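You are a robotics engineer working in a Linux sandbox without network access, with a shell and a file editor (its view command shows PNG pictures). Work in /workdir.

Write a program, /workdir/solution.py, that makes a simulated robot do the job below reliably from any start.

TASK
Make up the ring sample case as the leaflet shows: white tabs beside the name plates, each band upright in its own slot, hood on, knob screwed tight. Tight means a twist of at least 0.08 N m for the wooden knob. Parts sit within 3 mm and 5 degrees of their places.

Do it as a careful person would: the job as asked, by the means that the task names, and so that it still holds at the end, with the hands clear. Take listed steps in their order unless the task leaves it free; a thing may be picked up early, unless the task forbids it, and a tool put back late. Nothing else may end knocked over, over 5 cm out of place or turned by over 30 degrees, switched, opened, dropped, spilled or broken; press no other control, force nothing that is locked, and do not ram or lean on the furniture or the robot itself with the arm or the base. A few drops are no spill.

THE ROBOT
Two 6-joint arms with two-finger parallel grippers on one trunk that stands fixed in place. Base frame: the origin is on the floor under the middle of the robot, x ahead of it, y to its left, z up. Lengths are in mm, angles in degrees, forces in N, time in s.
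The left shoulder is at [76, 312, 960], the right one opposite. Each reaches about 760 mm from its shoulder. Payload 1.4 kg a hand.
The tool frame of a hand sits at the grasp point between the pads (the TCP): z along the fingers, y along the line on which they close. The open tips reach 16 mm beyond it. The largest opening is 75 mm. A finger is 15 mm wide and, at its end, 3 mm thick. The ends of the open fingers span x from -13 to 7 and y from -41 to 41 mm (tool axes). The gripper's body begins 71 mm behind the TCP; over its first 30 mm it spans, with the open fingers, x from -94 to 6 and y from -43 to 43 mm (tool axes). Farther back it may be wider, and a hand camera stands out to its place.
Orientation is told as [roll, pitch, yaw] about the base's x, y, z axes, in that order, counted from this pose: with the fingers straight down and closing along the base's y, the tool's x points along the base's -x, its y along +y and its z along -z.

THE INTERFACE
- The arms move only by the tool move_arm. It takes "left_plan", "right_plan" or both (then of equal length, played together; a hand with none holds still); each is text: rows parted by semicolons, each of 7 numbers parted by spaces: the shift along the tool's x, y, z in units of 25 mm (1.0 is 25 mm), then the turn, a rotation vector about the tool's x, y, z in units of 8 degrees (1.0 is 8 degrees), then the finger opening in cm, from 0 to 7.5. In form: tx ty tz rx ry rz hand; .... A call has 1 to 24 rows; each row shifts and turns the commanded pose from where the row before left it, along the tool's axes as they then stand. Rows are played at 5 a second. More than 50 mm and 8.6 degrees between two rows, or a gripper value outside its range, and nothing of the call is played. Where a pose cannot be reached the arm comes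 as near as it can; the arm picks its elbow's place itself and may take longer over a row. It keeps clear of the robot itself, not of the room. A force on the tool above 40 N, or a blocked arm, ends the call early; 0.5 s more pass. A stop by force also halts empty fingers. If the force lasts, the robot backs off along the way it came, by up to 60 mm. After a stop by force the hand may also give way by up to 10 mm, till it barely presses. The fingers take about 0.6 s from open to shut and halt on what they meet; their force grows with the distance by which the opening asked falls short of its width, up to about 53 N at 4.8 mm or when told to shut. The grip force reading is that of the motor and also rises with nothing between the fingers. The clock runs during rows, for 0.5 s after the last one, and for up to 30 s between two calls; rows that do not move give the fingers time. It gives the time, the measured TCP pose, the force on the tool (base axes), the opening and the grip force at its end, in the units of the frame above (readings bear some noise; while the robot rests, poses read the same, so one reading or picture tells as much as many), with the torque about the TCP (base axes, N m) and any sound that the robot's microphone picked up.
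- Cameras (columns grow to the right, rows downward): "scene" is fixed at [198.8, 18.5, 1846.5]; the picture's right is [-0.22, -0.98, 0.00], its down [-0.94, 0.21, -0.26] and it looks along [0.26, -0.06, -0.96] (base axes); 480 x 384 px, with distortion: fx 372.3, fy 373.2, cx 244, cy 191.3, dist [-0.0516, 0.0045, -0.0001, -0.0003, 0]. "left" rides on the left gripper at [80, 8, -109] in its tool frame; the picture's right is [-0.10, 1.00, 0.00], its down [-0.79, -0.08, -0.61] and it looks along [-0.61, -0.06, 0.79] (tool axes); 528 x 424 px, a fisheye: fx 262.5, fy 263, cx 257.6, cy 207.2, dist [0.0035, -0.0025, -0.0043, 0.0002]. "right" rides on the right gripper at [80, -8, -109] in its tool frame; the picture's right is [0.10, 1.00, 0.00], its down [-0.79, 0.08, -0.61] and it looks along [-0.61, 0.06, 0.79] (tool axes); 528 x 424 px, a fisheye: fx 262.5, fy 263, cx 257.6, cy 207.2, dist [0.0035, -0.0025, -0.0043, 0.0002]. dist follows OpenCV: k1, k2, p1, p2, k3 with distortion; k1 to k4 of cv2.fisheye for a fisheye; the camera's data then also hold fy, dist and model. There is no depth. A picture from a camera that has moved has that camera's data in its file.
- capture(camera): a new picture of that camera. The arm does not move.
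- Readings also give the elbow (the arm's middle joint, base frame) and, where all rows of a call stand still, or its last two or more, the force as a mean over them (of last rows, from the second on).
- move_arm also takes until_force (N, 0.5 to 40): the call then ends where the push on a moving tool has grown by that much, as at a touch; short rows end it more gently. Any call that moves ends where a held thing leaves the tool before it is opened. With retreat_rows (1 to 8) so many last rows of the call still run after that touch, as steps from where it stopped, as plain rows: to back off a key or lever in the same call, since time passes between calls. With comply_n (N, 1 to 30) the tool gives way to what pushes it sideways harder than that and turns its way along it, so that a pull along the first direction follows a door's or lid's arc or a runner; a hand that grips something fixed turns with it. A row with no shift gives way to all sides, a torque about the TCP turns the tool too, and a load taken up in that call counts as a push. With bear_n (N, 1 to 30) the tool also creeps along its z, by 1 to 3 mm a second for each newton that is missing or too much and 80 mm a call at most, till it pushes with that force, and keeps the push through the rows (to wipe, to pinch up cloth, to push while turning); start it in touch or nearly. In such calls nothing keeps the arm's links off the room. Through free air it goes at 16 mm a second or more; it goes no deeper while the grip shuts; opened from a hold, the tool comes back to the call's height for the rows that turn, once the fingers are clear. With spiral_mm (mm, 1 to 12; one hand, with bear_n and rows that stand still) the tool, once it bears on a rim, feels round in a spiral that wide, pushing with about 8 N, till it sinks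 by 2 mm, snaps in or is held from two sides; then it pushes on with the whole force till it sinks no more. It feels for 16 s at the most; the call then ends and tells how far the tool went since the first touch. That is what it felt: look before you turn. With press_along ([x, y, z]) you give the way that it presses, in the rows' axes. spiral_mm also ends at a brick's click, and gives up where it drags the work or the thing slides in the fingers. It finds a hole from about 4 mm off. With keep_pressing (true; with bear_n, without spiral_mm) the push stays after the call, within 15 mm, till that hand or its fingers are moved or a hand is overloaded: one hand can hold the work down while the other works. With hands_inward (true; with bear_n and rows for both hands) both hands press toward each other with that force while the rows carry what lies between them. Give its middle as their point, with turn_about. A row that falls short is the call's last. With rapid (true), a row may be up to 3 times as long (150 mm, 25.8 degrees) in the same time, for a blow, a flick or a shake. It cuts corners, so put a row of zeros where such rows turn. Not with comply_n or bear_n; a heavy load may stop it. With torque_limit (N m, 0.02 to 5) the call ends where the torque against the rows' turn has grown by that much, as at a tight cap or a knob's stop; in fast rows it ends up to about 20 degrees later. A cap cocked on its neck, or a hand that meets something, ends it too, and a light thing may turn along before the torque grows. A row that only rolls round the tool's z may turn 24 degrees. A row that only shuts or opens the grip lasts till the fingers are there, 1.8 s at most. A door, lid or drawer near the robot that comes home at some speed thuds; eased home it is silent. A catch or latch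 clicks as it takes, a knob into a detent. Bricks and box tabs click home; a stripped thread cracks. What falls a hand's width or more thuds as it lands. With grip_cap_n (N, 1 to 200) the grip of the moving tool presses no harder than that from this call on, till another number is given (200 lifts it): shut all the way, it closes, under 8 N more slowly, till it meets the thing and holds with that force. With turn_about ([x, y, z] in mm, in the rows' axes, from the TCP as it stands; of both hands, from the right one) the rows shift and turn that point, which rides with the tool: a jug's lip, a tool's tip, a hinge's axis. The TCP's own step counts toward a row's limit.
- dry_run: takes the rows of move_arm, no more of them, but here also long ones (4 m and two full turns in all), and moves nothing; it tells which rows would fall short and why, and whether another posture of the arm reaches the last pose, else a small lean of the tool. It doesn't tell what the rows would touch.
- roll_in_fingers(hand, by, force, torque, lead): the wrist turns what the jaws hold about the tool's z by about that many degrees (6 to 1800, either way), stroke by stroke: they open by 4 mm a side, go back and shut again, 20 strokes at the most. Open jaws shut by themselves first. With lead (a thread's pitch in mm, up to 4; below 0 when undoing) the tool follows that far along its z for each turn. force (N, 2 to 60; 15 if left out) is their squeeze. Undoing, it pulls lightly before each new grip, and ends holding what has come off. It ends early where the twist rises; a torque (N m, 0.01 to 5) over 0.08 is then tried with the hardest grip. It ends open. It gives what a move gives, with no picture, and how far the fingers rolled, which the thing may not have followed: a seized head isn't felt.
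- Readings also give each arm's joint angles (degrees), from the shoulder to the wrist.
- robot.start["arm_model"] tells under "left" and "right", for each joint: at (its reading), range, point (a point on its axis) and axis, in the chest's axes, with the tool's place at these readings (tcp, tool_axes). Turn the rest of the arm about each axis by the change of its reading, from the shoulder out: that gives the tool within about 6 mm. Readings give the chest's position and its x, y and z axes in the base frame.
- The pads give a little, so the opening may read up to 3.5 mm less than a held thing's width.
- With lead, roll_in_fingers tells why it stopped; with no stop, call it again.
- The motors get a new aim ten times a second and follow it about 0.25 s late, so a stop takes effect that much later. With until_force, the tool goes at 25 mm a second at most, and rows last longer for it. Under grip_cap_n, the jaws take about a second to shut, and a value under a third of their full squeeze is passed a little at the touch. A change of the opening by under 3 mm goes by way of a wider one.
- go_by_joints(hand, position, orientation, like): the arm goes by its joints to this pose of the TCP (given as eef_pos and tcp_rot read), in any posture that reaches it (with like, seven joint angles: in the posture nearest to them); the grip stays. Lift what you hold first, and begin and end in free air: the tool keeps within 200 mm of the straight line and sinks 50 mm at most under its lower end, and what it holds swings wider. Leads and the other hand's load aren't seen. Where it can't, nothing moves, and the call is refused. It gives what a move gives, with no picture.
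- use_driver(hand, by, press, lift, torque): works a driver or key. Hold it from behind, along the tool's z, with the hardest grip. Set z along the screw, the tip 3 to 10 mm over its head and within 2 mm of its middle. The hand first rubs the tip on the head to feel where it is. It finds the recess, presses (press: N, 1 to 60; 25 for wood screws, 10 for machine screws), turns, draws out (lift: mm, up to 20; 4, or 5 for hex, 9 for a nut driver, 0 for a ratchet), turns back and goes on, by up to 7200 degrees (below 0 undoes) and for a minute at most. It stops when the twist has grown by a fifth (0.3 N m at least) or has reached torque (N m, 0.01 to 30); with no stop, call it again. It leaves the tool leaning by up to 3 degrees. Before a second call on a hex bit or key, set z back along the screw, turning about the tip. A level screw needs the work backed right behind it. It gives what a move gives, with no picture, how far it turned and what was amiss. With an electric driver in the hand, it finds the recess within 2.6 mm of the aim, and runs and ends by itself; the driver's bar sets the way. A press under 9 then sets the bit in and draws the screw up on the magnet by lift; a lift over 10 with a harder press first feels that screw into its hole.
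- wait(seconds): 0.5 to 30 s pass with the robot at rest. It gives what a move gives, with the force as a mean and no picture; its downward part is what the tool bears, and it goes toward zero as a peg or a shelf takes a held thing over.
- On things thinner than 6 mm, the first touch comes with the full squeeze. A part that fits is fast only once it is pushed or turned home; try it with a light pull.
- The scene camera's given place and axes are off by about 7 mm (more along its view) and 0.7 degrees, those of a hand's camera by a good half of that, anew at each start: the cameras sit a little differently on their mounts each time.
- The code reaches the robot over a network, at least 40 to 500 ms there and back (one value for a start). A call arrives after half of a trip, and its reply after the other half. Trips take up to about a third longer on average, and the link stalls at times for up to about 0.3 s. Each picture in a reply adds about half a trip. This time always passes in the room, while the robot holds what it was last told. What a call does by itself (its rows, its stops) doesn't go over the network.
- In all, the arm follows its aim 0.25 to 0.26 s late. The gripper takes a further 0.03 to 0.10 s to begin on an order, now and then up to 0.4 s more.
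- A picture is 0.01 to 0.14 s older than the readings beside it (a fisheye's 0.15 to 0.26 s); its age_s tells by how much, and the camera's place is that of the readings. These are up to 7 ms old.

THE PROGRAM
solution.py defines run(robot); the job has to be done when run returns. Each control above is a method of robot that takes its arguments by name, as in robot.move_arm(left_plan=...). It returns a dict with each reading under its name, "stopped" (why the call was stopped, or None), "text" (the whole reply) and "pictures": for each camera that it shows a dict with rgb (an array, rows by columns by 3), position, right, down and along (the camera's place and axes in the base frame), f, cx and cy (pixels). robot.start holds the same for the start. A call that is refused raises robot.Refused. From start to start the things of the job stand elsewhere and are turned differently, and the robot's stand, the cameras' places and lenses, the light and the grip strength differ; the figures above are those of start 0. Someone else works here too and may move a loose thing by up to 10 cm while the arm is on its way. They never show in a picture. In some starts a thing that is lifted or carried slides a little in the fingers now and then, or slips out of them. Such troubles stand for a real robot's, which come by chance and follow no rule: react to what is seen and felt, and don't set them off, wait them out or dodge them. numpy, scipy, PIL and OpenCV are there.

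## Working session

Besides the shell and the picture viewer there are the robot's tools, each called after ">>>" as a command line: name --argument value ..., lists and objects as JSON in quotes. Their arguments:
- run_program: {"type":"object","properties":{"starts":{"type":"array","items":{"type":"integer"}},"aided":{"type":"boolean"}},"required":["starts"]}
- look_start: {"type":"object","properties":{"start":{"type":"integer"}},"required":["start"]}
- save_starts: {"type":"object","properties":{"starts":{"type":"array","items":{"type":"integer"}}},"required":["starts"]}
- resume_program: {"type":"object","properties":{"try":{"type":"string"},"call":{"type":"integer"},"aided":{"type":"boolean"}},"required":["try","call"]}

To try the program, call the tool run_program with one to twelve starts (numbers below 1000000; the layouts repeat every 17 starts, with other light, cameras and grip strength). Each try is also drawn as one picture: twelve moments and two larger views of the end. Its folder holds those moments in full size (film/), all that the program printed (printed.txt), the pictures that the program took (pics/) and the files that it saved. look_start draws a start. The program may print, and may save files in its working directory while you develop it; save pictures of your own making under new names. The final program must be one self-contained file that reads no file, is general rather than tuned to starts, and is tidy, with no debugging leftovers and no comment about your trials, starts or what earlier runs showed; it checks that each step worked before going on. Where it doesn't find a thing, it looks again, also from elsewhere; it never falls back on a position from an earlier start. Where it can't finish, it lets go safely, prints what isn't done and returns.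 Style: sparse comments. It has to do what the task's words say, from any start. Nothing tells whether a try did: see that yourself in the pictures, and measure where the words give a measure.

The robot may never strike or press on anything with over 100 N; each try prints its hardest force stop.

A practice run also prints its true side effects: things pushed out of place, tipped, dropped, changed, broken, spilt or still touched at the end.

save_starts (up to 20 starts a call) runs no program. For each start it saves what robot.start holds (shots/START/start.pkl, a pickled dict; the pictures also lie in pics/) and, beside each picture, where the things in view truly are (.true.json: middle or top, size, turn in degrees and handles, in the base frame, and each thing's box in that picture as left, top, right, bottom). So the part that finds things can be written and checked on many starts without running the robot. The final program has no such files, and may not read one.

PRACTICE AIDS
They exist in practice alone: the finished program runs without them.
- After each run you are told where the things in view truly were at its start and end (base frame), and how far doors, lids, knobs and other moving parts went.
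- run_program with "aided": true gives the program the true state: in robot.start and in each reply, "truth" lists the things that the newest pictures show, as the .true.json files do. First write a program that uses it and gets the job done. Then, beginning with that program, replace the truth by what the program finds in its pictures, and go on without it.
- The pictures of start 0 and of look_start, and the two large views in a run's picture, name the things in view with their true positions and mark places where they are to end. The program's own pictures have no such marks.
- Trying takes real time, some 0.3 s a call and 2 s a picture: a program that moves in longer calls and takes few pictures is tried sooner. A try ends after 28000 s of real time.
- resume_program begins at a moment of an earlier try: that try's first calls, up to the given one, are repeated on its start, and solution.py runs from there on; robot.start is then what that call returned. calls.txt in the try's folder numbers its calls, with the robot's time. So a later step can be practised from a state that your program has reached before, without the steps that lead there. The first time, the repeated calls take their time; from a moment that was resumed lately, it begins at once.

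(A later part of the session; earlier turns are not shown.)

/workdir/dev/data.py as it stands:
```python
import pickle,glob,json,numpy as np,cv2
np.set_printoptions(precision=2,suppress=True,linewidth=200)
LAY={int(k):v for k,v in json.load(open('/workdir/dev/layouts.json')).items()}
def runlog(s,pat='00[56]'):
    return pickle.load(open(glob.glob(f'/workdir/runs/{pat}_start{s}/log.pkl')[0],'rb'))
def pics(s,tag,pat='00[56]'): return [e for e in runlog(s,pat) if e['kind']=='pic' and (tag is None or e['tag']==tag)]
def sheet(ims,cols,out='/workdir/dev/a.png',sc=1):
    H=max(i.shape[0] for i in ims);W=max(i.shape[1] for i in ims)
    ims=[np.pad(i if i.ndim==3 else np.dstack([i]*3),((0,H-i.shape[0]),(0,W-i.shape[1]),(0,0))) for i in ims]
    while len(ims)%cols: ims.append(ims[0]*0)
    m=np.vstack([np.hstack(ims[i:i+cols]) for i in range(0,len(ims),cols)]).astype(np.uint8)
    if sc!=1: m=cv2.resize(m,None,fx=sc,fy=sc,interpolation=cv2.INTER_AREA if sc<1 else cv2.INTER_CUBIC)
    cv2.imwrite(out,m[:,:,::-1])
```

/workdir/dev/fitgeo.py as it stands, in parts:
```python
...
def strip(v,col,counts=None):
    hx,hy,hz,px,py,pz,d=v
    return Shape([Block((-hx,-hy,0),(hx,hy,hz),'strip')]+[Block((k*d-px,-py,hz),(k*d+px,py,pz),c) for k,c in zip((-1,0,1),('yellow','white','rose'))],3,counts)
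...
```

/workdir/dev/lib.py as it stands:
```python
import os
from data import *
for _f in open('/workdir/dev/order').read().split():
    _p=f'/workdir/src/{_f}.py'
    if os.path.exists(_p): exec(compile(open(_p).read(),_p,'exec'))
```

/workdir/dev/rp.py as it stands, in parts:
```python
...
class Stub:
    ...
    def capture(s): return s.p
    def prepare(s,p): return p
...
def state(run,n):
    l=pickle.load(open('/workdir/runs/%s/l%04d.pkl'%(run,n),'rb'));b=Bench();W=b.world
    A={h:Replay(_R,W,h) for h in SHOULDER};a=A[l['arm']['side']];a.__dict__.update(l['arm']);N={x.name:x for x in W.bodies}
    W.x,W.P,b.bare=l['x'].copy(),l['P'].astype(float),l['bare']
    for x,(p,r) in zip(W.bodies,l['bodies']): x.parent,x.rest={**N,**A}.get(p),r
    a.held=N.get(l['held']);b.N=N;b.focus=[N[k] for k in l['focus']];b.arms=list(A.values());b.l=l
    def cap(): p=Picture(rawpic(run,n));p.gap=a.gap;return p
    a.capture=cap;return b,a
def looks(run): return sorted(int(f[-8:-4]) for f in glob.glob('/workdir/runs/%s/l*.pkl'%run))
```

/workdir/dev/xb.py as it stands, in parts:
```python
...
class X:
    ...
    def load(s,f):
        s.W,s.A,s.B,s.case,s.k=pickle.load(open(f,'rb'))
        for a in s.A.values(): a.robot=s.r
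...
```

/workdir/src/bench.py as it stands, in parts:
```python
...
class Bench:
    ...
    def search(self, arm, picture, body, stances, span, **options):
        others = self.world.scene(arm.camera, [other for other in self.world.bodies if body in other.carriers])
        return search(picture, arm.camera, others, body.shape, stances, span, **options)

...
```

```bash
cd /workdir && cat src/job.py
```

```text
# ----------------------------------------------------------------- the job

SURVEY = [(310, 330, -10, 0), (310, 230, -10, 0), (290, 80, -10, -15)]
FURTHER_SURVEY = [(250, 200, 0, -30), (250, 400, 0, 20), (500, 400, -35, 10), (500, 230, -35, -10), (440, 40, -35, -35)]
TIGHT = 0.13


class Unable(Exception):
    """The job cannot be finished."""


class Job:
    def __init__(self, robot):
        self.robot, self.bench = robot, Bench()
        self.arms = [Arm(robot, self.bench.world, side) for side in SHOULDER]
        self.busy = None
        self.todo = [*self.bench.bars.values(), *self.bench.plates, *self.bench.bands, self.bench.hood, self.bench.knob]

    # Getting about

    def park(self, arm):
        posture = np.array([np.sign(SHOULDER[arm.side][1]) * 45, 0, 100, 75, 0, 0])
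        arm.drive(Room(self.bench, arm.held).path(arm, arm.pose_at(posture)))

    def travel(self, arm, target):
        if self.busy not in (None, arm):
            self.park(self.busy)
        self.busy = arm
        for _ in range(2):
            arm.drive(Room(self.bench, arm.held).path(arm, target))
            arm.resync()
            if np.linalg.norm(difference(arm.within_reach(target), arm.pose)[:3]) < 12:
                return
        raise Mishap("the %s hand did not get where it was sent" % arm.side)

    def overlook(self, arm, x, y, pitch, yaw):
        mirror = np.sign(SHOULDER[arm.side][1])
        self.travel(arm, pose([x, mirror * y, 980], from_rpy([0, pitch, mirror * yaw])))

    def view(self, arm, point, distance, turn=0.0):
        """Bring the hand's camera above a point, so that the fingers do not hide it."""
        x, y, _ = point - SHOULDER[arm.side]
        T = pose(point, rz(np.degrees(np.arctan2(y, x)) + turn) @ ry(-8) @ DOWN) @ pose([0.25 * distance - 80, 0, 110 - distance])
        arm.opening = arm.opening if arm.held else 75.0
        self.travel(arm, arm.within_reach(T, point))

    def nearest_arm(self, point):
        return min(self.arms, key=lambda arm: np.linalg.norm(point - SHOULDER[arm.side]) - 120 * (arm is self.busy))

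    # Finding things

    def survey(self):
        for arm in self.arms[::-1]:
            pictures = []
            for place, opening in zip(SURVEY, (75.0, 50.0, 75.0)):
                arm.opening = opening
                self.overlook(arm, *place)
                pictures.append(arm.capture())
            arm.mount = find_mount(arm.side, pictures)
            for place in SURVEY[::-1] + FURTHER_SURVEY[3:4]:
                self.overlook(arm, *place)
                self.bench.scan(arm)
                arm.opening = 0.0
        for body in self.bench.large:
            self.find(body)

    def find(self, body):
        for place in SURVEY[2:] + FURTHER_SURVEY + SURVEY[:2]:
            for arm in sorted(self.arms, key=lambda arm: arm is not self.busy):
                if body.known:
                    return
                if arm.held is not self.bench.hood:
                    self.overlook(arm, *place)
                    self.bench.scan(arm)
        if not body.known:
            raise Unable("the %s was not found" % body.name)

    def confirm(self, arm, body, *others):
        """Look at a body; if the thing on the table that carries it has gone, find that again."""
        root, before = body.carriers[-1], body.pose
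        picture, seen = self.bench.look(arm, body, *others)
        if not any(root in other.carriers for other in seen):
            if arm.held is self.bench.hood:
                arm = self.arms[arm is self.arms[0]]
            for distance, turn in ((230, 0), (300, 40)):
                self.view(arm, root.middle, distance, turn)
                if root in self.bench.look(arm, root)[1]:
                    break
            else:
                root.forget()
                self.find(root)
            raise Moved()
        if np.linalg.norm(body.pose[:3, 3] - before[:3, 3]) > 25 or np.linalg.norm(difference(body.pose, before)[3:]) > 10:
            raise Moved()
        return picture, seen

    def take_stock(self, store):
        """Tell by their colour and width which parts stand in the slots."""
        for turn in (0, 70, -70, 30, -30, 0, 50):
            arm = self.nearest_arm(store.body.middle)
            self.view(arm, store.body.middle, 190, turn)
            with suppress(Moved):
                store.study(self.confirm(arm, store.body)[0], arm.camera)
            if store.looks.min() >= 2:
                return store.assign()
        raise Unable("the parts on the %s could not be told apart" % store.body.name)

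    # Moving parts

    def pick(self, part, move):
        arm = move.arm

        def tool(height):
            return raised(part.pose @ move.grip, height)

        arm.opening = Room(self.bench, part).opening(tool(0), move.width, np.minimum(move.margin, (24, 16, 10)))
        self.travel(arm, tool(32))
        self.confirm(arm, part)
        arm.glide(tool(18))
        arm.settle(tool(18), [3, 2, 4, 2, 2, 2])
        arm.glide(tool(3))
        self.confirm(arm, part)
        if not arm.settle(tool(0), [1, 0.6, 0.8, 1, 1, 1]) and np.linalg.norm(difference(tool(0), arm.pose)[:3]) > 5:
            raise Mishap("the fingers did not get down to the %s" % part.name)
        opening = arm.opening
        arm.fingers(0, grip_cap_n=part.kind.force)
        felt = arm.gap + (1.3 if part.kind.force > 50 else 0.35)
        if abs(felt - move.width) > 1.25 + 0.03 * move.width:
            arm.fingers(opening)
            arm.glide(tool(32))
            for store in self.bench.stores:
                if part.parent is store.body and 1.5 < felt < 10:
                    store.felt(part, felt)
            raise Mishap("the fingers felt %.1f mm instead of the %s" % (felt, part.name))
        self.hold(arm, part, move)
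        arm.glide(raised(arm.pose, 30))

    def hold(self, arm, part, move):
        """The pads square the part to themselves; along them, it stays as it was."""
        miss = inv(arm.pose) @ part.pose @ move.grip
        tip = np.array([0, 0, TIP])
        rest = pose((apply(miss, tip) - tip) * [1, 0, 1]) @ about(tip, ry(rotvec(miss[:3, :3])[1])) @ inv(move.grip)
        part.put(arm, rest, part.play(rest, 1.0))
        arm.held, arm.held_width = part, arm.gap
        for store in self.bench.stores:
            store.taken.add(part)

    def release(self, arm, parent, rest, sigma):
        part, arm.held = arm.held, None
        arm.relax()
        arm.fingers(Room(self.bench, part).opening(arm.pose, arm.gap, (18, 12, 7)))
        part.put(parent, rest, sigma)
        arm.glide(raised(arm.pose, 32))

    def set_down(self, arm, stop):
        part = arm.held
        self.travel(arm, raised(stop, 20) @ inv(part.local))
        self.watch(arm, 3.0)
        arm.glide(raised(stop, 4) @ inv(part.local))
        arm.glide(raised(stop, -1) @ inv(part.local), step=2, push=1.0)
        self.release(arm, None, stop, planar(3, 3))
        self.confirm(arm, part)

    def watch(self, arm, slide, *others):
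        """Look at the held part, which may have slid by about so many mm."""
        part = arm.held
        part.loosen(part.play(part.local, slide))
        return part in (self.confirm(arm, *others, part) if others else self.bench.look(arm, part))[1]

    def insert(self, arm):
        """Bring the held part over its seat and let it sink in; gives the seat as the part now lies in it."""
        part = arm.held
        kind, holder = part.kind, part.holder
        seats = part.seat @ kind.twins
        cost = effort(arm, Room(self.bench, part), pose(2 * UP) @ holder.pose @ seats @ inv(part.local), arm.gap, 1.5 * kind.lean + 2)
        if part is self.bench.knob:
            cost += 0.3 * np.minimum(np.roll(cost, 5) + np.roll(cost, 10), 150)
        if not np.isfinite(cost.min()):
            raise Mishap("the %s's seat is out of reach with this grip" % part.name)
        seat = seats[cost.argmin()]

        def tool(height):
            mouth = apply(holder.pose @ part.seat, [0, 0, part.shape.lo[2] + kind.rim - 2])
            return arm.within_reach(raised(holder.pose @ seat, height) @ inv(part.local), mouth)

        def height():
            return part.pose[2, 3] - (holder.pose @ seat)[2, 3]

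        def home():
            foot = apply(inv(holder.pose @ part.seat) @ part.pose @ inv(seat) @ part.seat, [0, 0, part.shape.lo[2] + 3])
            return height() < 4.5 and abs(foot[1]) < 2 and abs(foot[0]) < 2 + 0.3 * kind.rim

        self.travel(arm, tool(kind.rim + 14))
        self.watch(arm, 2.5, holder)
        for attempt in range(4):
            arm.glide(tool(kind.rim + 4), step=5)
            arm.settle(tool(kind.rim + 3), [1, 1, 1, 0.6, 0.6, 0.6])
            for _ in range(3):
                self.watch(arm, 0.5, holder)
                moved = np.linalg.norm(difference(tool(kind.rim + 2), arm.pose)[:2])
                arm.settle(tool(kind.rim + 2), [0.4, 0.3, 1, 0.6, 0.6, 0.3])
                if moved < 1.5:
                    break
            arm.glide(tool(kind.rim - 3), step=2, push=1.5)
            if height() < kind.rim - 1:
                arm.glide(tool(-1.5), step=2.5, push=2.0)
            self.watch(arm, 0.5, holder)
            if not home():
                arm.relax()
                arm.play([arm.aim] * 2, bear_n=5, spiral_mm=3, press_along=(-arm.pose[2, :3]).tolist())
                self.watch(arm, 1.5, holder)
            if home():
                return seat
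            arm.glide(raised(arm.pose, 8))
            arm.resync()
        raise Mishap("the %s did not go into its seat" % part.name)

    def seated(self, arm, part):
        """Whether the part shows in its seat, from where the hand is or else from closer by."""
        for turn in (None, 70, -70, 0):
            if turn is not None:
                self.view(arm, part.middle, 180, turn)
            if part in self.confirm(arm, part.holder, part)[1]:
                miss = min((difference(part.local, seat) for seat in part.seat @ part.kind.twins), key=np.linalg.norm)
                return np.linalg.norm(miss[:3]) < 3.5 and np.linalg.norm(miss[3:]) < 6
        return False

    def install(self, part):
        for _ in range(8):
            arm = next((arm for arm in self.arms if arm.held), None)
            try:
                if not arm:
                    move = plan_move(self.bench, self.arms, part)
                    if not np.isfinite(move.cost):
                        raise Unable("no hand can take the %s to its place" % part.name)
                    arm = move.arm
                    self.pick(part, move)
                if move.stop is not None:
                    self.set_down(arm, move.stop)
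                    continue
                seat = self.insert(arm)
                if part is self.bench.knob:
                    self.stroke(arm)
                self.release(arm, part.holder, seat, [1, 1, 1.5, 2, 2, 2])
                if self.seated(arm, part):
                    return
                print("NOT SEATED", part.name)
                return
            except Mishap as mishap:
                print("Trying again:", mishap)
                if arm.held and arm.gap < 0.4 * arm.held_width:
                    raise Unable(str(mishap))
        raise Unable("the %s could not be put in its place" % part.name)

    # The knob

    def sweep(self, arm, tool, step):
        """The tool's poses as it turns about the stud, as far as the arm can follow."""
        stud = self.bench.hood.pose[:3, 3]
        tools = np.array([about(stud, rz(step * k)) @ tool for k in range(55)])
        able = np.isfinite(effort(arm, None, tools, 0, 0.5)) & (np.abs(arm.solve(tools)[0][:, 5]) < 106)
        return tools[:1 + np.argmin(np.append(able[1:], False))]

    def stroke(self, arm):
        """Turn the knob between the fingers clockwise; gives the angle, and whether the twist ended the turn."""
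        start = arm.pose
        tools = self.sweep(arm, start, -4)[1:]
        postures = [arm.joints_for(raised(T, -k / 90)) for k, T in enumerate(tools)]
        stopped = bool(postures) and not arm.drive(postures, push=1.0, torque_limit=0.12)
        return (heading(start) - heading(arm.pose) + 20) % 360 - 20, stopped

    def twist_felt(self, arm):
        return np.mean([self.robot.wait(seconds=0.5)[arm.side + "_moment"][2] for _ in range(5)])

    def tighten(self):
        knob, hood = self.bench.knob, self.bench.hood
        options = []
        for arm in self.arms:
            x, y, _ = knob.middle - SHOULDER[arm.side]
            for grip, *_ in grips([0, 0, 16.5], 8, 26, [rz(np.degrees(np.arctan2(y, x)))], (0, -5, -10, -15, -20))[::3]:
                tools = self.sweep(arm, self.sweep(arm, pose(knob.pose[:3, 3]) @ grip, 4)[-1], -4)
                options.append((len(tools) - 80 * (1 + grip[2, 2]) + 4 * (arm is self.busy), arm, tools[min(2, len(tools) - 1)]))
        _, arm, grip = max(options, key=lambda option: option[0])
        grip, left, firm = shifted(grip, -knob.pose[:3, 3]), THREAD, 0

        def tool(height):
            return shifted(grip, apply(hood.pose, [0, 0, COLLAR + left + height]))

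        arm.opening = 50.0
        self.travel(arm, tool(28))
        for _ in range(40):
            knob.put(hood, pose([0, 0, COLLAR + left]), [0.5, 0.5, 3, 0, 0, 0])
            self.confirm(arm, knob)
            print("   knob", left, knob.local[2, 3] - COLLAR)
            if firm == 2:
                break
            arm.glide(tool(0))
            arm.settle(tool(0), [0.5, 0.5, 1, 0.7, 0.7, 2])
            arm.fingers(0, grip_cap_n=KNOB_KIND.force)
            if arm.gap < 22:
                raise Unable("the knob is not on the stud")
            angle, stopped = self.stroke(arm)
            left = max(left - angle / 360, 0)
            if stopped:
                arm.drive([arm.joints_for(T) for T in self.sweep(arm, arm.pose, -3)[:7]], push=0.1)
            felt = self.twist_felt(arm)
            print("   stroke", angle, stopped, felt, difference(arm.pose @ inv(grip), hood.pose))
            firm = firm + 1 if stopped and felt > TIGHT else 0
            arm.fingers(50.0)
            arm.drive([arm.joints_for(T) for T in self.sweep(arm, tool(4), -8)[int(max(angle, 0) / 8)::-1]])
            arm.resync()
        arm.glide(raised(arm.pose, 40))

    def work(self):
        bench = self.bench
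        while self.todo:
            part = self.todo[0]
            for store in bench.stores:
                if part is store.parts[0] and not part.known:
                    self.take_stock(store)
            try:
                self.install(part)
            except Unable as trouble:
                print("NOT DONE", trouble)
                arm = self.busy
                point = arm.pose[:3, 3] * [1, 1, 0] + [0, 0, TABLE]
                if arm.held:
                    arm.held = None
                    part.forget()
                    arm.fingers(arm.gap + 10)
                    arm.glide(raised(arm.pose, 40))
                    for distance, turn in ((300, 0), (200, 50), (200, -50)):
                        self.view(arm, point, distance, turn)
                        bench.look(arm)
                if part in bench.large:
                    return
            self.todo.pop(0)
        self.tighten()
        self.park(self.busy)


class Moved(Mishap):
    """A thing was not where the move was planned for."""


def run(robot):
    job = Job(robot)
    job.survey()
    job.work()
```

```bash
cd /workdir && cat dev/spy.py dev/rp.py dev/st.py dev/ed.py dev/mm.py; ls runs/020_start61 | head -30; ls runs/020_start61 | wc -l; du -sh runs
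```

```text
# ---- dev instrumentation
import pickle, contextlib, time, sys, types, traceback
np.set_printoptions(precision=1, suppress=True, linewidth=200)
def _overlay(W,a,p,bodies,sc=2):
    im=np.clip(cv2.resize(p.rgb,None,fx=sc,fy=sc,interpolation=cv2.INTER_CUBIC),0,255);cam=a.camera;S=W.scene(cam)
    for b in bodies:
        if not b.known: continue
        for so in b.shape.solids:
            T=inv(cam)@b.pose;m=Matches(p,so,T,S,3);r,w,P,J=m.residuals(T,1.2)
            for x,ww in zip(p.project(P),w/m.trust): cv2.circle(im,(int((x[0]+.5)*sc),int((x[1]+.5)*sc)),1,(0,255,255) if ww>.3 else (255,0,0),-1)
    return im
class _Spy:
    def __init__(s,r): s.r=r;s.start=r.start;s.n=RESUME[1] if RESUME else 0;s.Refused=r.Refused
    def __getattr__(s,k):
        def f(**kw):
            o=getattr(s.r,k)(**kw);s.n+=1
            ex=[l[:150] for l in o['text'].split('\n') if not l.startswith(('left_','right_','chest','time','head pan','left joints','right joints'))]
            if k!='capture' and ex: print('   #',s.n,k,ex)
            return o
        return f
_S={}
def _short(b): return ''.join(w[0] for w in b.name.split()[:-1] if w!='gold')+b.name.split()[-1]
def _wrap(cls,name,post=None,pre=None):
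    f=getattr(cls,name)
    def g(s,*a,**k):
        c=pre(s,*a,**k) if pre else None
        r=f(s,*a,**k)
        if post: post(s,r,c,*a,**k)
        return r
    setattr(cls,name,g)
def _fit(s,r,c,*a): _S['v']=r
def _rel(b,tag):
    if hasattr(b,'seat') and b.known and b.holder.known:
        m=min((np.append(D[:3,3],rotvec(D[:3,:3])) for D in inv(b.holder.pose@b.seat)@b.pose@b.kind.twins),key=np.linalg.norm)
        if np.linalg.norm(m[:3])<30: print('     '+tag,m)
def _prelook(s,arm,*focus):
    _S.pop('v',0);W=s.world
    A={k:v for k,v in arm.__dict__.items() if k in ('side','mount','gain','q','lag','gap','aim','opening')}
    pickle.dump(dict(arm=A,x=W.x,P=W.P.astype(np.float32),bare=s.bare,bodies=[(getattr(b.parent,'name',getattr(b.parent,'side',None)),b.rest) for b in W.bodies],held=arm.held and arm.held.name,focus=[b.name for b in focus]),open('l%04d.pkl'%(_S['r'].n+1),'wb'))
    return arm.pose
def _look(s,r,c,arm,*focus):
    v=_S.get('v',{});n=_S['r'].n
    print(' look',n,arm.side[0],'corr',difference(arm.pose,c)[:3],' '.join('%s:%.2f'%(_short(b),x) for b,x in v.items()),*(['held',s.world.x[arm.held.block],'gap',arm.gap] if arm.held else []))
    if focus: _rel(focus[-1],'rel')
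    cv2.imwrite('o%04d.jpg'%n,_overlay(s.world,arm,r[0],set(v)|set(focus))[:,:,::-1].astype(np.uint8),[1,80])
def _ck(job,part):
    for o in [job]+job.arms: o.robot=None
    pickle.dump(job,open('ck%d.pkl'%_S['r'].n,'wb'))
    for o in [job]+job.arms: o.robot=_S['r']
    print('=====',part.name,'call',_S['r'].n,'t %.0f'%job.arms[0].reply['time'],'cpu %.0f'%time.process_time())
_wrap(Bench,'fit',_fit)
_wrap(Bench,'look',_look,_prelook)
_wrap(Arm,'glide',lambda s,r,c,*a,**k:s.held and 'push' in k and _rel(s.held,'enc1'),lambda s,*a,**k:s.held and k.get('push')==1.5 and _rel(s.held,'enc0'))
_wrap(Job,'tighten',None,lambda s:_ck(s,s.bench.case))
_wrap(Bench,'seek',lambda s,r,c,arm,p,b,*a,**k:s.last and print('   seek',b.name,r,'%.2f'%s.last[0],*s.last[1:]),lambda s,*a,**k:setattr(s,'last',None))
_wrap(Arm,'settle',lambda s,r,c,T,*a,**k:(_S['r'].n-c[0]>3 or not r) and print('   settle',r,_S['r'].n-c[0],c[1],'->',difference(s.within_reach(T),s.pose)),lambda s,T,*a,**k:(_S['r'].n,difference(s.within_reach(T),s.pose)))
_wrap(Arm,'fingers',lambda s,r,c,o,**k:o==0 and print('   grip',s.gap,s.reply[s.side+'_finger_force'],'q',s.q))
_wrap(Job,'install',None,_ck)
_wrap(Store,'assign',lambda s,r,c:print('   assign',[(_short(p),*map(int,p.rest[:2,3])) for p in s.parts if p not in s.taken]))
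_pm=plan_move
def plan_move(bench,arms,part,*a,**k):
    m=_pm(bench,arms,part,*a,**k)
    if not m.arm: return m
    T=part.pose@m.grip
    print('  plan %.0f'%m.cost,m.arm.side,'w',m.width,'at',part.middle,'rpy',to_rpy(T[:3,:3]),'lean %.1f'%m.arm.solve(T)[1],'x %.0f'%m.grip[0,3],'stop',None if m.stop is None else (m.stop[:3,3],round(heading(m.stop))));return m
_run=run
def run(robot):
    m=sys.modules[World.__module__]=types.ModuleType('m');m.__dict__.update(globals())
    _S['r']=r=_Spy(robot)
    with contextlib.redirect_stdout(open('out.txt','w',buffering=1)):
        try:
            if RESUME:
                job=pickle.load(open('/workdir/runs/%s/ck%d.pkl'%RESUME,'rb'))
                for o in [job]+job.arms: o.robot=r
                job.work()
            else: _run(r)
        except Exception: print(traceback.format_exc())
        print('END',r.n,'cpu %.0f'%time.process_time())
from lib import *
import glob,json,time,sys
np.set_printoptions(precision=1, suppress=True, linewidth=200)
def rawpic(run,n):
    d='/workdir/runs/'+run
    caps=[int(l.split()[0]) for l in open(d+'/calls.txt') if l.split()[-1]=='capture']
    fs=sorted([f for f in glob.glob(d+'/pics/*.png')],key=lambda f:int(os.path.basename(f).split('_')[0]))
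    f=fs[len(fs)-len(caps)+caps.index(n)] if len(fs)>=len(caps)-caps.index(n) else None
    j=json.load(open(f[:-4]+'.json'));j['rgb']=cv2.imread(f)[:,:,::-1].copy();return j
def old(run,n):
    l=pickle.load(open('/workdir/runs/%s/l%04d.pkl'%(run,n),'rb'))
    p=Picture(rawpic(run,n));p.gap=l['gap'];mask_gripper(p,l['mount']);p.rgb=p.rgb*l['gain'].astype(np.float32)
    return l,p
class Stub:
    known=True;held=None
    def __init__(s,W,l,p):
        s.world=W;s.mount=l['mount'];s.T=l['camera']@inv(s.mount);s.b=W.add([2,2,2,.6,.6,.6]);s.p=p;s.gap=l['gap']
    pose=property(lambda s:s.T@twist(s.world.x[s.b]))
    camera=property(lambda s:s.pose@s.mount)
    def sensitivity(s):
        S=np.zeros((6,len(s.world.x)));S[:,s.b]=adjoint(s.pose);return S
    def capture(s): return s.p
    def prepare(s,p): return p
def oldstate(run,n):
    l,p=old(run,n);b=Bench();a=Stub(b.world,l,p)
    for x in b.world.bodies:
        if x.name not in l['poses']: continue
        T=l['poses'][x.name]
        if x.name==l['held']: x.put(a,inv(a.pose)@T,[1,.3,1,1,1,1]);a.held=x
        elif isinstance(x,Part) and x.holder.known and np.linalg.norm((x.holder.pose@x.seat-T)[:3,3])<8: x.put(x.holder,inv(x.holder.pose)@T,[.2]*6)
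        else: x.put(None,T,planar(1,.5))
    return b,a,p
def overlay(W,a,p,bodies,sc=2):
    im=np.clip(cv2.resize(p.rgb,None,fx=sc,fy=sc,interpolation=cv2.INTER_CUBIC),0,255);cam=a.camera;S=W.scene(cam)
    for b in bodies:
        for so in b.shape.solids:
            T=inv(cam)@b.pose;m=Matches(p,so,T,S,3);r,w,P,J=m.residuals(T,1.2)
            for x,ww in zip(p.project(P),w/m.trust): cv2.circle(im,(int((x[0]+.5)*sc),int((x[1]+.5)*sc)),1,(0,255,255) if ww>.3 else (255,0,0),-1)
    return im
class Replay(Arm):
    def read(s,r): s.q=np.zeros(6)
class _R: start=None
def state(run,n):
    l=pickle.load(open('/workdir/runs/%s/l%04d.pkl'%(run,n),'rb'));b=Bench();W=b.world
    A={h:Replay(_R,W,h) for h in SHOULDER};a=A[l['arm']['side']];a.__dict__.update(l['arm']);N={x.name:x for x in W.bodies}
    W.x,W.P,b.bare=l['x'].copy(),l['P'].astype(float),l['bare']
    for x,(p,r) in zip(W.bodies,l['bodies']): x.parent,x.rest={**N,**A}.get(p),r
    a.held=N.get(l['held']);b.N=N;b.focus=[N[k] for k in l['focus']];b.arms=list(A.values());b.l=l
    def cap(): p=Picture(rawpic(run,n));p.gap=a.gap;return p
    a.capture=cap;return b,a
def looks(run): return sorted(int(f[-8:-4]) for f in glob.glob('/workdir/runs/%s/l*.pkl'%run))
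import sys,re,glob
for f in sorted(glob.glob('/workdir/runs/%s*/out.txt'%sys.argv[1])):
    print(f.split('/')[3])
    for sec in open(f).read().split('=====')[1:]:
        L=sec.split('\n');rels=[re.sub(r'\s+',' ',l.split('rel')[1]) for l,n in zip(L,L[1:]+['']) if ' rel ' in l and ' rel ' not in n]
        if len(sys.argv)>2 and not re.search(sys.argv[2],L[0]): continue
        print('  %-14s'%L[0].split(' call')[0].replace(' gold','')[:14],*rels[-2:],'spiral' if 'sank' in sec or 'spiral' in sec else '','F'*sec.count('settle False'))
def sub(f,a,b):
    f='/workdir/'+f;s=open(f).read();assert a in s,(f,a);open(f,'w').write(s.replace(a,b))
def cut(f,a,b,new):
    f='/workdir/'+f;s=open(f).read();i=s.index(a);j=s.index(b,i) if b else len(s);open(f,'w').write(s[:i]+new+s[j:])
import sys,cv2,numpy as np,os
# usage: mm.py out cols scale [crop=x0,y0,x1,y1] [rot] files
out=sys.argv[1];cols=int(sys.argv[2]);sc=float(sys.argv[3]);fs=sys.argv[4:]
crop=None;rot=False
while fs[0].startswith('crop=') or fs[0]=='rot':
    if fs[0]=='rot': rot=True
    else: crop=[int(v) for v in fs[0][5:].split(',')]
    fs=fs[1:]
ims=[]
for f in fs:
    im=cv2.imread(f)
    if crop: im=im[crop[1]:crop[3],crop[0]:crop[2]]
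    if rot: im=im[::-1,::-1]
    im=cv2.resize(im,None,fx=sc,fy=sc,interpolation=cv2.INTER_CUBIC if sc>=1 else cv2.INTER_AREA)
    cv2.putText(im,os.path.basename(f)[:-4],(5,15),0,0.5,(0,255,255),1)
    ims.append(im)
H=max(i.shape[0] for i in ims);W=max(i.shape[1] for i in ims)
ims=[np.pad(i,((0,H-i.shape[0]),(0,W-i.shape[1]),(0,0))) for i in ims]
while len(ims)%cols: ims.append(ims[0]*0)
cv2.imwrite(out,np.vstack([np.hstack(ims[i:i+cols]) for i in range(0,len(ims),cols)]))
calls.txt
ck100.pkl
ck133.pkl
ck164.pkl
ck201.pkl
ck259.pkl
ck284.pkl
ck321.pkl
ck349.pkl
ck380.pkl
ck414.pkl
ck43.pkl
ck455.pkl
ck496.pkl
ck528.pkl
ck564.pkl
ck72.pkl
film
film.png
l0012.pkl
l0015.pkl
l0018.pkl
l0021.pkl
l0034.pkl
l0037.pkl
l0040.pkl
l0043.pkl
l0047.pkl
l0051.pkl
l0057.pkl
247
1.9G	runs
```

```bash
cd /workdir && tail -n 12 runs/020_start57/out.txt | cut -c1-200; grep -n "slipped\|NOT" runs/020_*/out.txt runs/018_*/out.txt | cut -c1-160; ls shots | head -3; ls shots/0; python - <<'E'
import json,glob
f=glob.glob('shots/0/**/*.true.json',recursive=True);print(f)
j=json.load(open(f[0]));print(type(j), list(j)[:5] if isinstance(j,dict) else j[0])
s=json.dumps(j);print(s[:2500])
E
df -h /workdir | tail -1
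```

```text
   stroke 211.2256693508278 False 0.162 [ -1.4  -1.   47.1  -0.2   0.5 -28. ]
 look 1220 l corr [-0.1 -0.1  0.1] base:0.56 gbar:0.56 rbar:0.62 bbar:0.59 hood:0.77 knob:0.29
     rel [-0.1 -0.3 -6.4  0.   0.   0. ]
   knob 0 -0.3901459237812901
   grip 25.1 9.8 q [-22.   24.  112.5  44.1   1.5  94.7]
   stroke 211.07564138185523 False 0.146 [ -0.7  -0.7  46.8  -0.4   0.1 -27.4]
 look 1236 l corr [-0.5  0.3 -0.3] base:0.57 gbar:0.54 rbar:0.63 bbar:0.50 hood:0.84 knob:0.26
     rel [-0. -0. -6.  0.  0.  0.]
   knob 0 0.0
   grip 25.1 9.4 q [-21.8  23.9 112.5  44.1   1.6  94.8]
   stroke 211.04080527121067 False 0.126 [ -2.1  -1.3  46.8  -0.2   0.3 -26.9]
END 1253 cpu 98
runs/020_start54/out.txt:134:NOT DONE the base was not found
runs/020_start57/out.txt:264:Trying again: the wide white gold band slipped out of the fingers
runs/020_start57/out.txt:265:NOT DONE the wide white gold band slipped out of the fingers
runs/020_start60/out.txt:78:Trying again: the white gold plate slipped out of the fingers
runs/020_start60/out.txt:79:NOT DONE the white gold plate slipped out of the fingers
runs/020_start60/out.txt:190:Trying again: the wide yellow gold band slipped out of the fingers
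runs/020_start60/out.txt:191:NOT DONE the wide yellow gold band slipped out of the fingers
runs/020_start60/out.txt:293:NOT DONE the base was not found
runs/020_start61/out.txt:299:Trying again: the hood slipped out of the fingers
runs/020_start61/out.txt:300:NOT DONE the hood slipped out of the fingers
runs/018_start38/out.txt:310:Trying again: the hood slipped out of the fingers
runs/018_start38/out.txt:311:NOT DONE the hood slipped out of the fingers
runs/018_start39/out.txt:298:NOT DONE the base was not found
runs/018_start41/out.txt:138:NOT DONE the red bar could not be put in its place
0
1
10
pics
start.pkl
['shots/0/pics/000_scene.true.json', 'shots/0/pics/000_right.true.json', 'shots/0/pics/000_left.true.json']
<class 'dict'> ['time_s', 'things']
{"time_s": 0.0, "things": [{"name": "wooden case base", "centre": [467.0, 6.0, 750.0], "size": [200.0, 172.0, 20.0], "yaw": -86.0, "tilt": 0, "foot_top_z": [740.0, 760.0], "box": [190, 167, 267, 237]}, {"name": "blue velvet bar", "centre": [401.0, 269.0, 750.0], "size": [120.0, 30.0, 20.0], "yaw": -102.0, "tilt": 0, "foot_top_z": [740.0, 760.0], "box": [124, 235, 166, 246]}, {"name": "rose gold name plate", "centre": [579.0, -316.0, 760.0], "size": [30.0, 4.0, 28.0], "yaw": -91.0, "tilt": 0, "foot_top_z": [746.0, 774.0], "box": [316, 144, 327, 149]}, {"name": "medium rose gold band", "centre": [601.0, 366.0, 756.0], "size": [21.0, 21.0, 6.0], "yaw": -100.0, "tilt": 90, "foot_top_z": [743.0, 769.0]}, {"name": "wide rose gold band", "centre": [539.0, 259.0, 756.0], "size": [21.0, 21.0, 8.0], "yaw": -100.0, "tilt": 90, "foot_top_z": [743.0, 769.0], "box": [138, 192, 146, 196]}, {"name": "red velvet bar", "centre": [342.0, 375.0, 750.0], "size": [120.0, 30.0, 20.0], "yaw": -89.0, "tilt": 0, "foot_top_z": [740.0, 760.0], "box":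 [90, 257, 134, 277]}, {"name": "yellow gold name plate", "centre": [581.0, -220.0, 760.0], "size": [30.0, 4.0, 28.0], "yaw": -91.0, "tilt": 0, "foot_top_z": [746.0, 774.0], "box": [286, 149, 297, 154]}, {"name": "medium yellow gold band", "centre": [550.0, 316.0, 756.0], "size": [21.0, 21.0, 6.0], "yaw": -100.0, "tilt": 90, "foot_top_z": [743.0, 769.0]}, {"name": "wide yellow gold band", "centre": [518.0, 380.0, 756.0], "size": [21.0, 21.0, 8.0], "yaw": -100.0, "tilt": 90, "foot_top_z": [743.0, 769.0], "box": [100, 207, 107, 211]}, {"name": "green velvet bar", "centre": [750.0, 341.0, 750.0], "size": [120.0, 30.0, 20.0], "yaw": 106.0, "tilt": 0, "foot_top_z": [740.0, 760.0], "box": [88, 124, 128, 151]}, {"name": "white gold name plate", "centre": [580.0, -268.0, 760.0], "size": [30.0, 4.0, 28.0], "yaw": -91.0, "tilt": 0, "foot_top_z": [746.0, 774.0], "box": [301, 146, 312, 151]}, {"name": "medium white gold band", "centre": [498.0, 266.0, 756.0], "size": [21.0, 21.0, 6.0], "yaw": -100.0, "tilt": 90, "foot_top_z": [743.0, 769.0]}, {"name": "wide white gold band", "centre": [591.0, 309.0, 756.0], "size": [21.0, 21.0, 8.0], "yaw": -100.0, "tilt": 90, "foot_top_z": [743.0, 769.0], "box": [120, 179, 127, 184]}, {"name": "clear hood", "centre": [430.0, -240.0, 768.0], "size": [186.0, 156.0, 57.0], "yaw": -104.0, "tilt": 0, "foot_top_z": [740.0, 797.0], "box": [278, 167, 343, 225]}, {"name": "wooden knob", "centre": [560.0, -156.0, 752.0], "siz
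/dev/vda        252G  3.6G   78G   5% /
```

View /workdir/runs/020_start60/film.png

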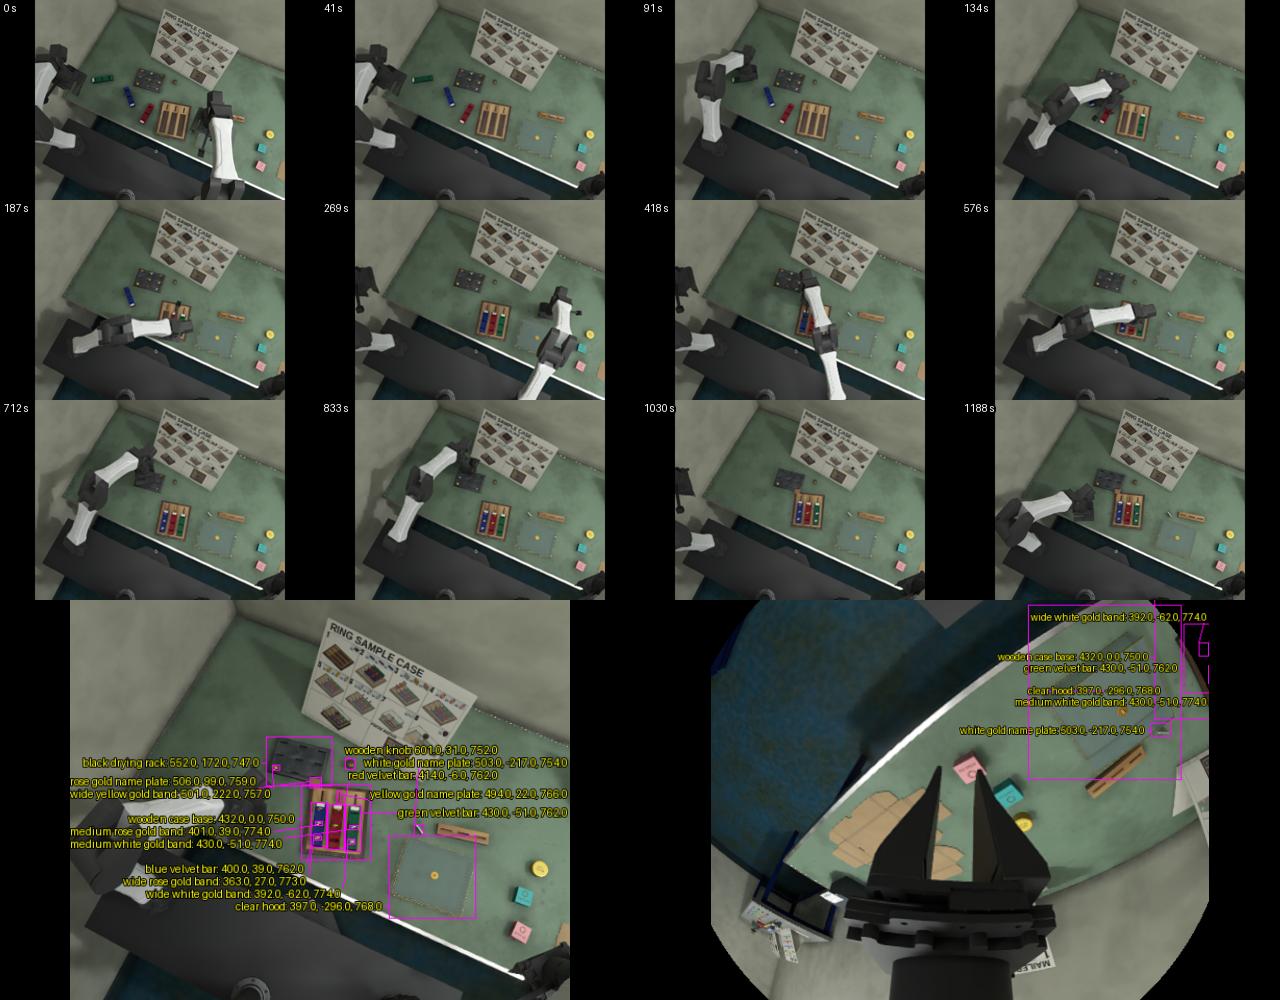

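```bash
cd /workdir && for r in 020_start57 020_start60 020_start61 018_start38; do echo $r; grep -B5 "Trying again: the .* slipped" runs/$r/out.txt | cut -c1-170; done; head -5 runs/020_start60/calls.txt | cut -c1-300; grep -h "held" runs/020_*/out.txt | sed 's/.*held//' | awk '{print}' | python -c "
import sys,re,numpy as np
for l in sys.stdin:
    m=re.search(r'\[(.*?)\]',l)
    if not m: continue
    try: v=np.array(m.group(1).split(),float)
    except: continue
    if np.abs(v[:3]).max()>2.5 or np.abs(v[3:]).max()>5: print(l.strip())
" | head -30
```

```text
020_start57
  plan 3 left w 8.0 at [506.5 381.  756. ] rpy [  0.    0.  -88.3] lean -17.6 x 0 stop None
 look 462 l corr [ 0.2 -0.8 -0.5] rack:0.55 wwband:0.61
 look 465 l corr [-0.3 -0.  -0.2] rack:0.62 wwband:0.78
   grip 7.9 10.9 q [  4.3  50.8  80.6  48.9   1.6 -94.6]
   # 469 move_arm ["left joints allow a turn about the tool's z of: [40.0, -200.0]", 'stopped in row 10 (left hand): the held thing left the tool; the commanded pose is n
Trying again: the wide white gold band slipped out of the fingers
020_start60
  plan 3 right w 4 at [ 538.2 -352.4  760. ] rpy [-0.   0.  99.1] lean -13.5 x -0 stop None
 look 144 r corr [ 0.1 -2.2  1.3] hood:0.69 strip:0.54 wplate:0.68
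 look 147 r corr [0.6 0.2 0.1] hood:0.65 strip:0.48 wplate:0.62
   grip 3.6 17.0 q [  0.2  54.4  72.1  51.4   3.4 102.3]
   # 153 move_arm ["right joints allow a turn about the tool's z of: [140.0, -100.0]", 'stopped in row 17 (right hand): the held thing left the tool; the commanded pose i
Trying again: the white gold plate slipped out of the fingers
--
 look 363 l corr [-0.1 -1.3 -0.7] rack:0.43 wyband:0.33
 look 366 l corr [ 0.3  0.5 -0.3] rack:0.34 wyband:0.58
   settle True 8 [-0.5  1.4 -2.3 -0.1  0.2 -0.3] -> [-0.1  0.1 -0.3 -0.3 -0.1  0.1]
   grip 7.8 12.3 q [-14.4  57.   68.4  57.9  -1.  -66.2]
   # 376 move_arm ["left joints allow a turn about the tool's z of: [50.0, -190.0]", 'stopped in row 9 (left hand): the held thing left the tool; the commanded pose is no
Trying again: the wide yellow gold band slipped out of the fingers
020_start61
 look 568 r corr [ 0.8 -1.2 -1.1] hood:0.76 strip:0.74 knob:0.77
 look 571 r corr [ 0.3  0.  -0.8] hood:0.82 knob:0.79
   settle True 6 [-2.3 -0.3 -4.3 -0.2  0.3  0.1] -> [-0.   0.9 -0.2 -0.1 -0.5  0.3]
   grip 4.6 57.0 q [ 11.4  25.5 115.4  38.1  -2.6  58.9]
   # 580 move_arm ["right joints allow a turn about the tool's z of: [130.0, -110.0]", 'stopped in row 12 (right hand): the held thing left the tool; the commanded pose i
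Trying again: the hood slipped out of the fingers
018_start38
 look 586 r corr [0.4 0.1 0.8] base:0.31 gbar:0.03 rbar:0.04 bbar:0.11 held [-0.2 -0.4  0.8 -0.3 -0.4 -0.2] gap 4.8
 look 589 r corr [-0.6  0.  -0.2] base:0.17 rack:0.57 gbar:0.05 rbar:0.06 bbar:0.05 knob:0.59 hood:0.77 held [ 0.3  0.1  0.7  0.3 -0.7 -0.2] gap 4.8
     rel [ 3.8  3.2 11.6 -0.1 -0.9 -0.7]
 look 594 r corr [-0.3  0.3  0.2] base:0.33 gbar:0.03 rbar:0.04 bbar:0.10 held [ 0.3  0.1  0.7  0.3 -0.7 -0.2] gap 4.8
   # 595 move_arm ['stopped in row 21 (right hand): the held thing left the tool; the commanded pose is now the measured one']
Trying again: the hood slipped out of the fingers
1 2.8 s move_arm
2 3.9 s go_by_joints
3 4.2 s capture
4 6.9 s move_arm
5 8.0 s go_by_joints
[ 2.8 -0.3  1.8 -1.2  0.3  0.4] gap 7.4
[ 3.1 -0.3  2.1 -1.4 -0.1  0.5] gap 7.4
[ 3.2 -0.3  2.4 -1.5 -0.6  0.6] gap 7.4
[ 3.1 -0.3  2.3 -1.5 -0.6  0.6] gap 7.4
[ 0.  -0.1 -3.  -0.2 -0.8  0.1] gap 29.7
[-0.1 -0.1 -2.8 -0.2 -0.6  0.1] gap 29.7
[ 0.  -0.1 -2.9 -0.3 -0.9  0.1] gap 29.7
[-2.6 -0.5  0.3 -0.2  0.6 -0.2] gap 5.2
[-2.6 -0.5  0.5 -0.4  0.7 -0.1] gap 5.2
[-2.7 -0.5  0.5 -0.3  0.7 -0.1] gap 5.2
[-2.7 -0.5  1.4 -0.2 -0.2 -0.2] gap 7.8
[-2.7 -0.5  1.6 -0.4 -0.2 -0.1] gap 7.8
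[-2.7 -0.5  1.6 -0.4 -0.2 -0.1] gap 7.8
```

```bash
cd /workdir/dev && cat lib.py | head -20; grep -A5 "NOT DONE" ../runs/020_start57/out.txt | cut -c1-120; cat > v1.py <<'E'
from rp import *
from data import sheet
ims=[]
for run,ns in (('020_start57',None),):
    L=[n for n in looks(run) if 469<n<486]
    print(L)
    for n in L[:3]:
        b,a=state(run,n);p=a.prepare(a.capture())
        ims.append(np.clip(p.rgb[60:260,150:380],0,255))
sheet(ims,3,sc=2.2)
E
OMP_NUM_THREADS=1 python v1.py
```

```text
import os
from data import *
for _f in open('/workdir/dev/order').read().split():
    _p=f'/workdir/src/{_f}.py'
    if os.path.exists(_p): exec(compile(open(_p).read(),_p,'exec'))
NOT DONE the wide white gold band slipped out of the fingers
 look 474 l corr [-0.7 -0.3  0.1] base:0.53 rack:0.52 gbar:0.71 rbar:0.43 bbar:0.37
 look 477 l corr [-0.3  0.3  0.4] base:0.66 rack:0.46 gbar:0.62 rbar:0.53 bbar:0.45
 look 480 l corr [-0.1 -0.1  0.3] base:0.50 rack:0.46 gbar:0.58 rbar:0.47 bbar:0.63
===== medium white gold band call 480 t 834 cpu 49
  plan 3 left w 5.5 at [425.4 321.1 756. ] rpy [  0.   0. -88.] lean -24.5 x 0 stop None
[474, 477, 480, 483]
```

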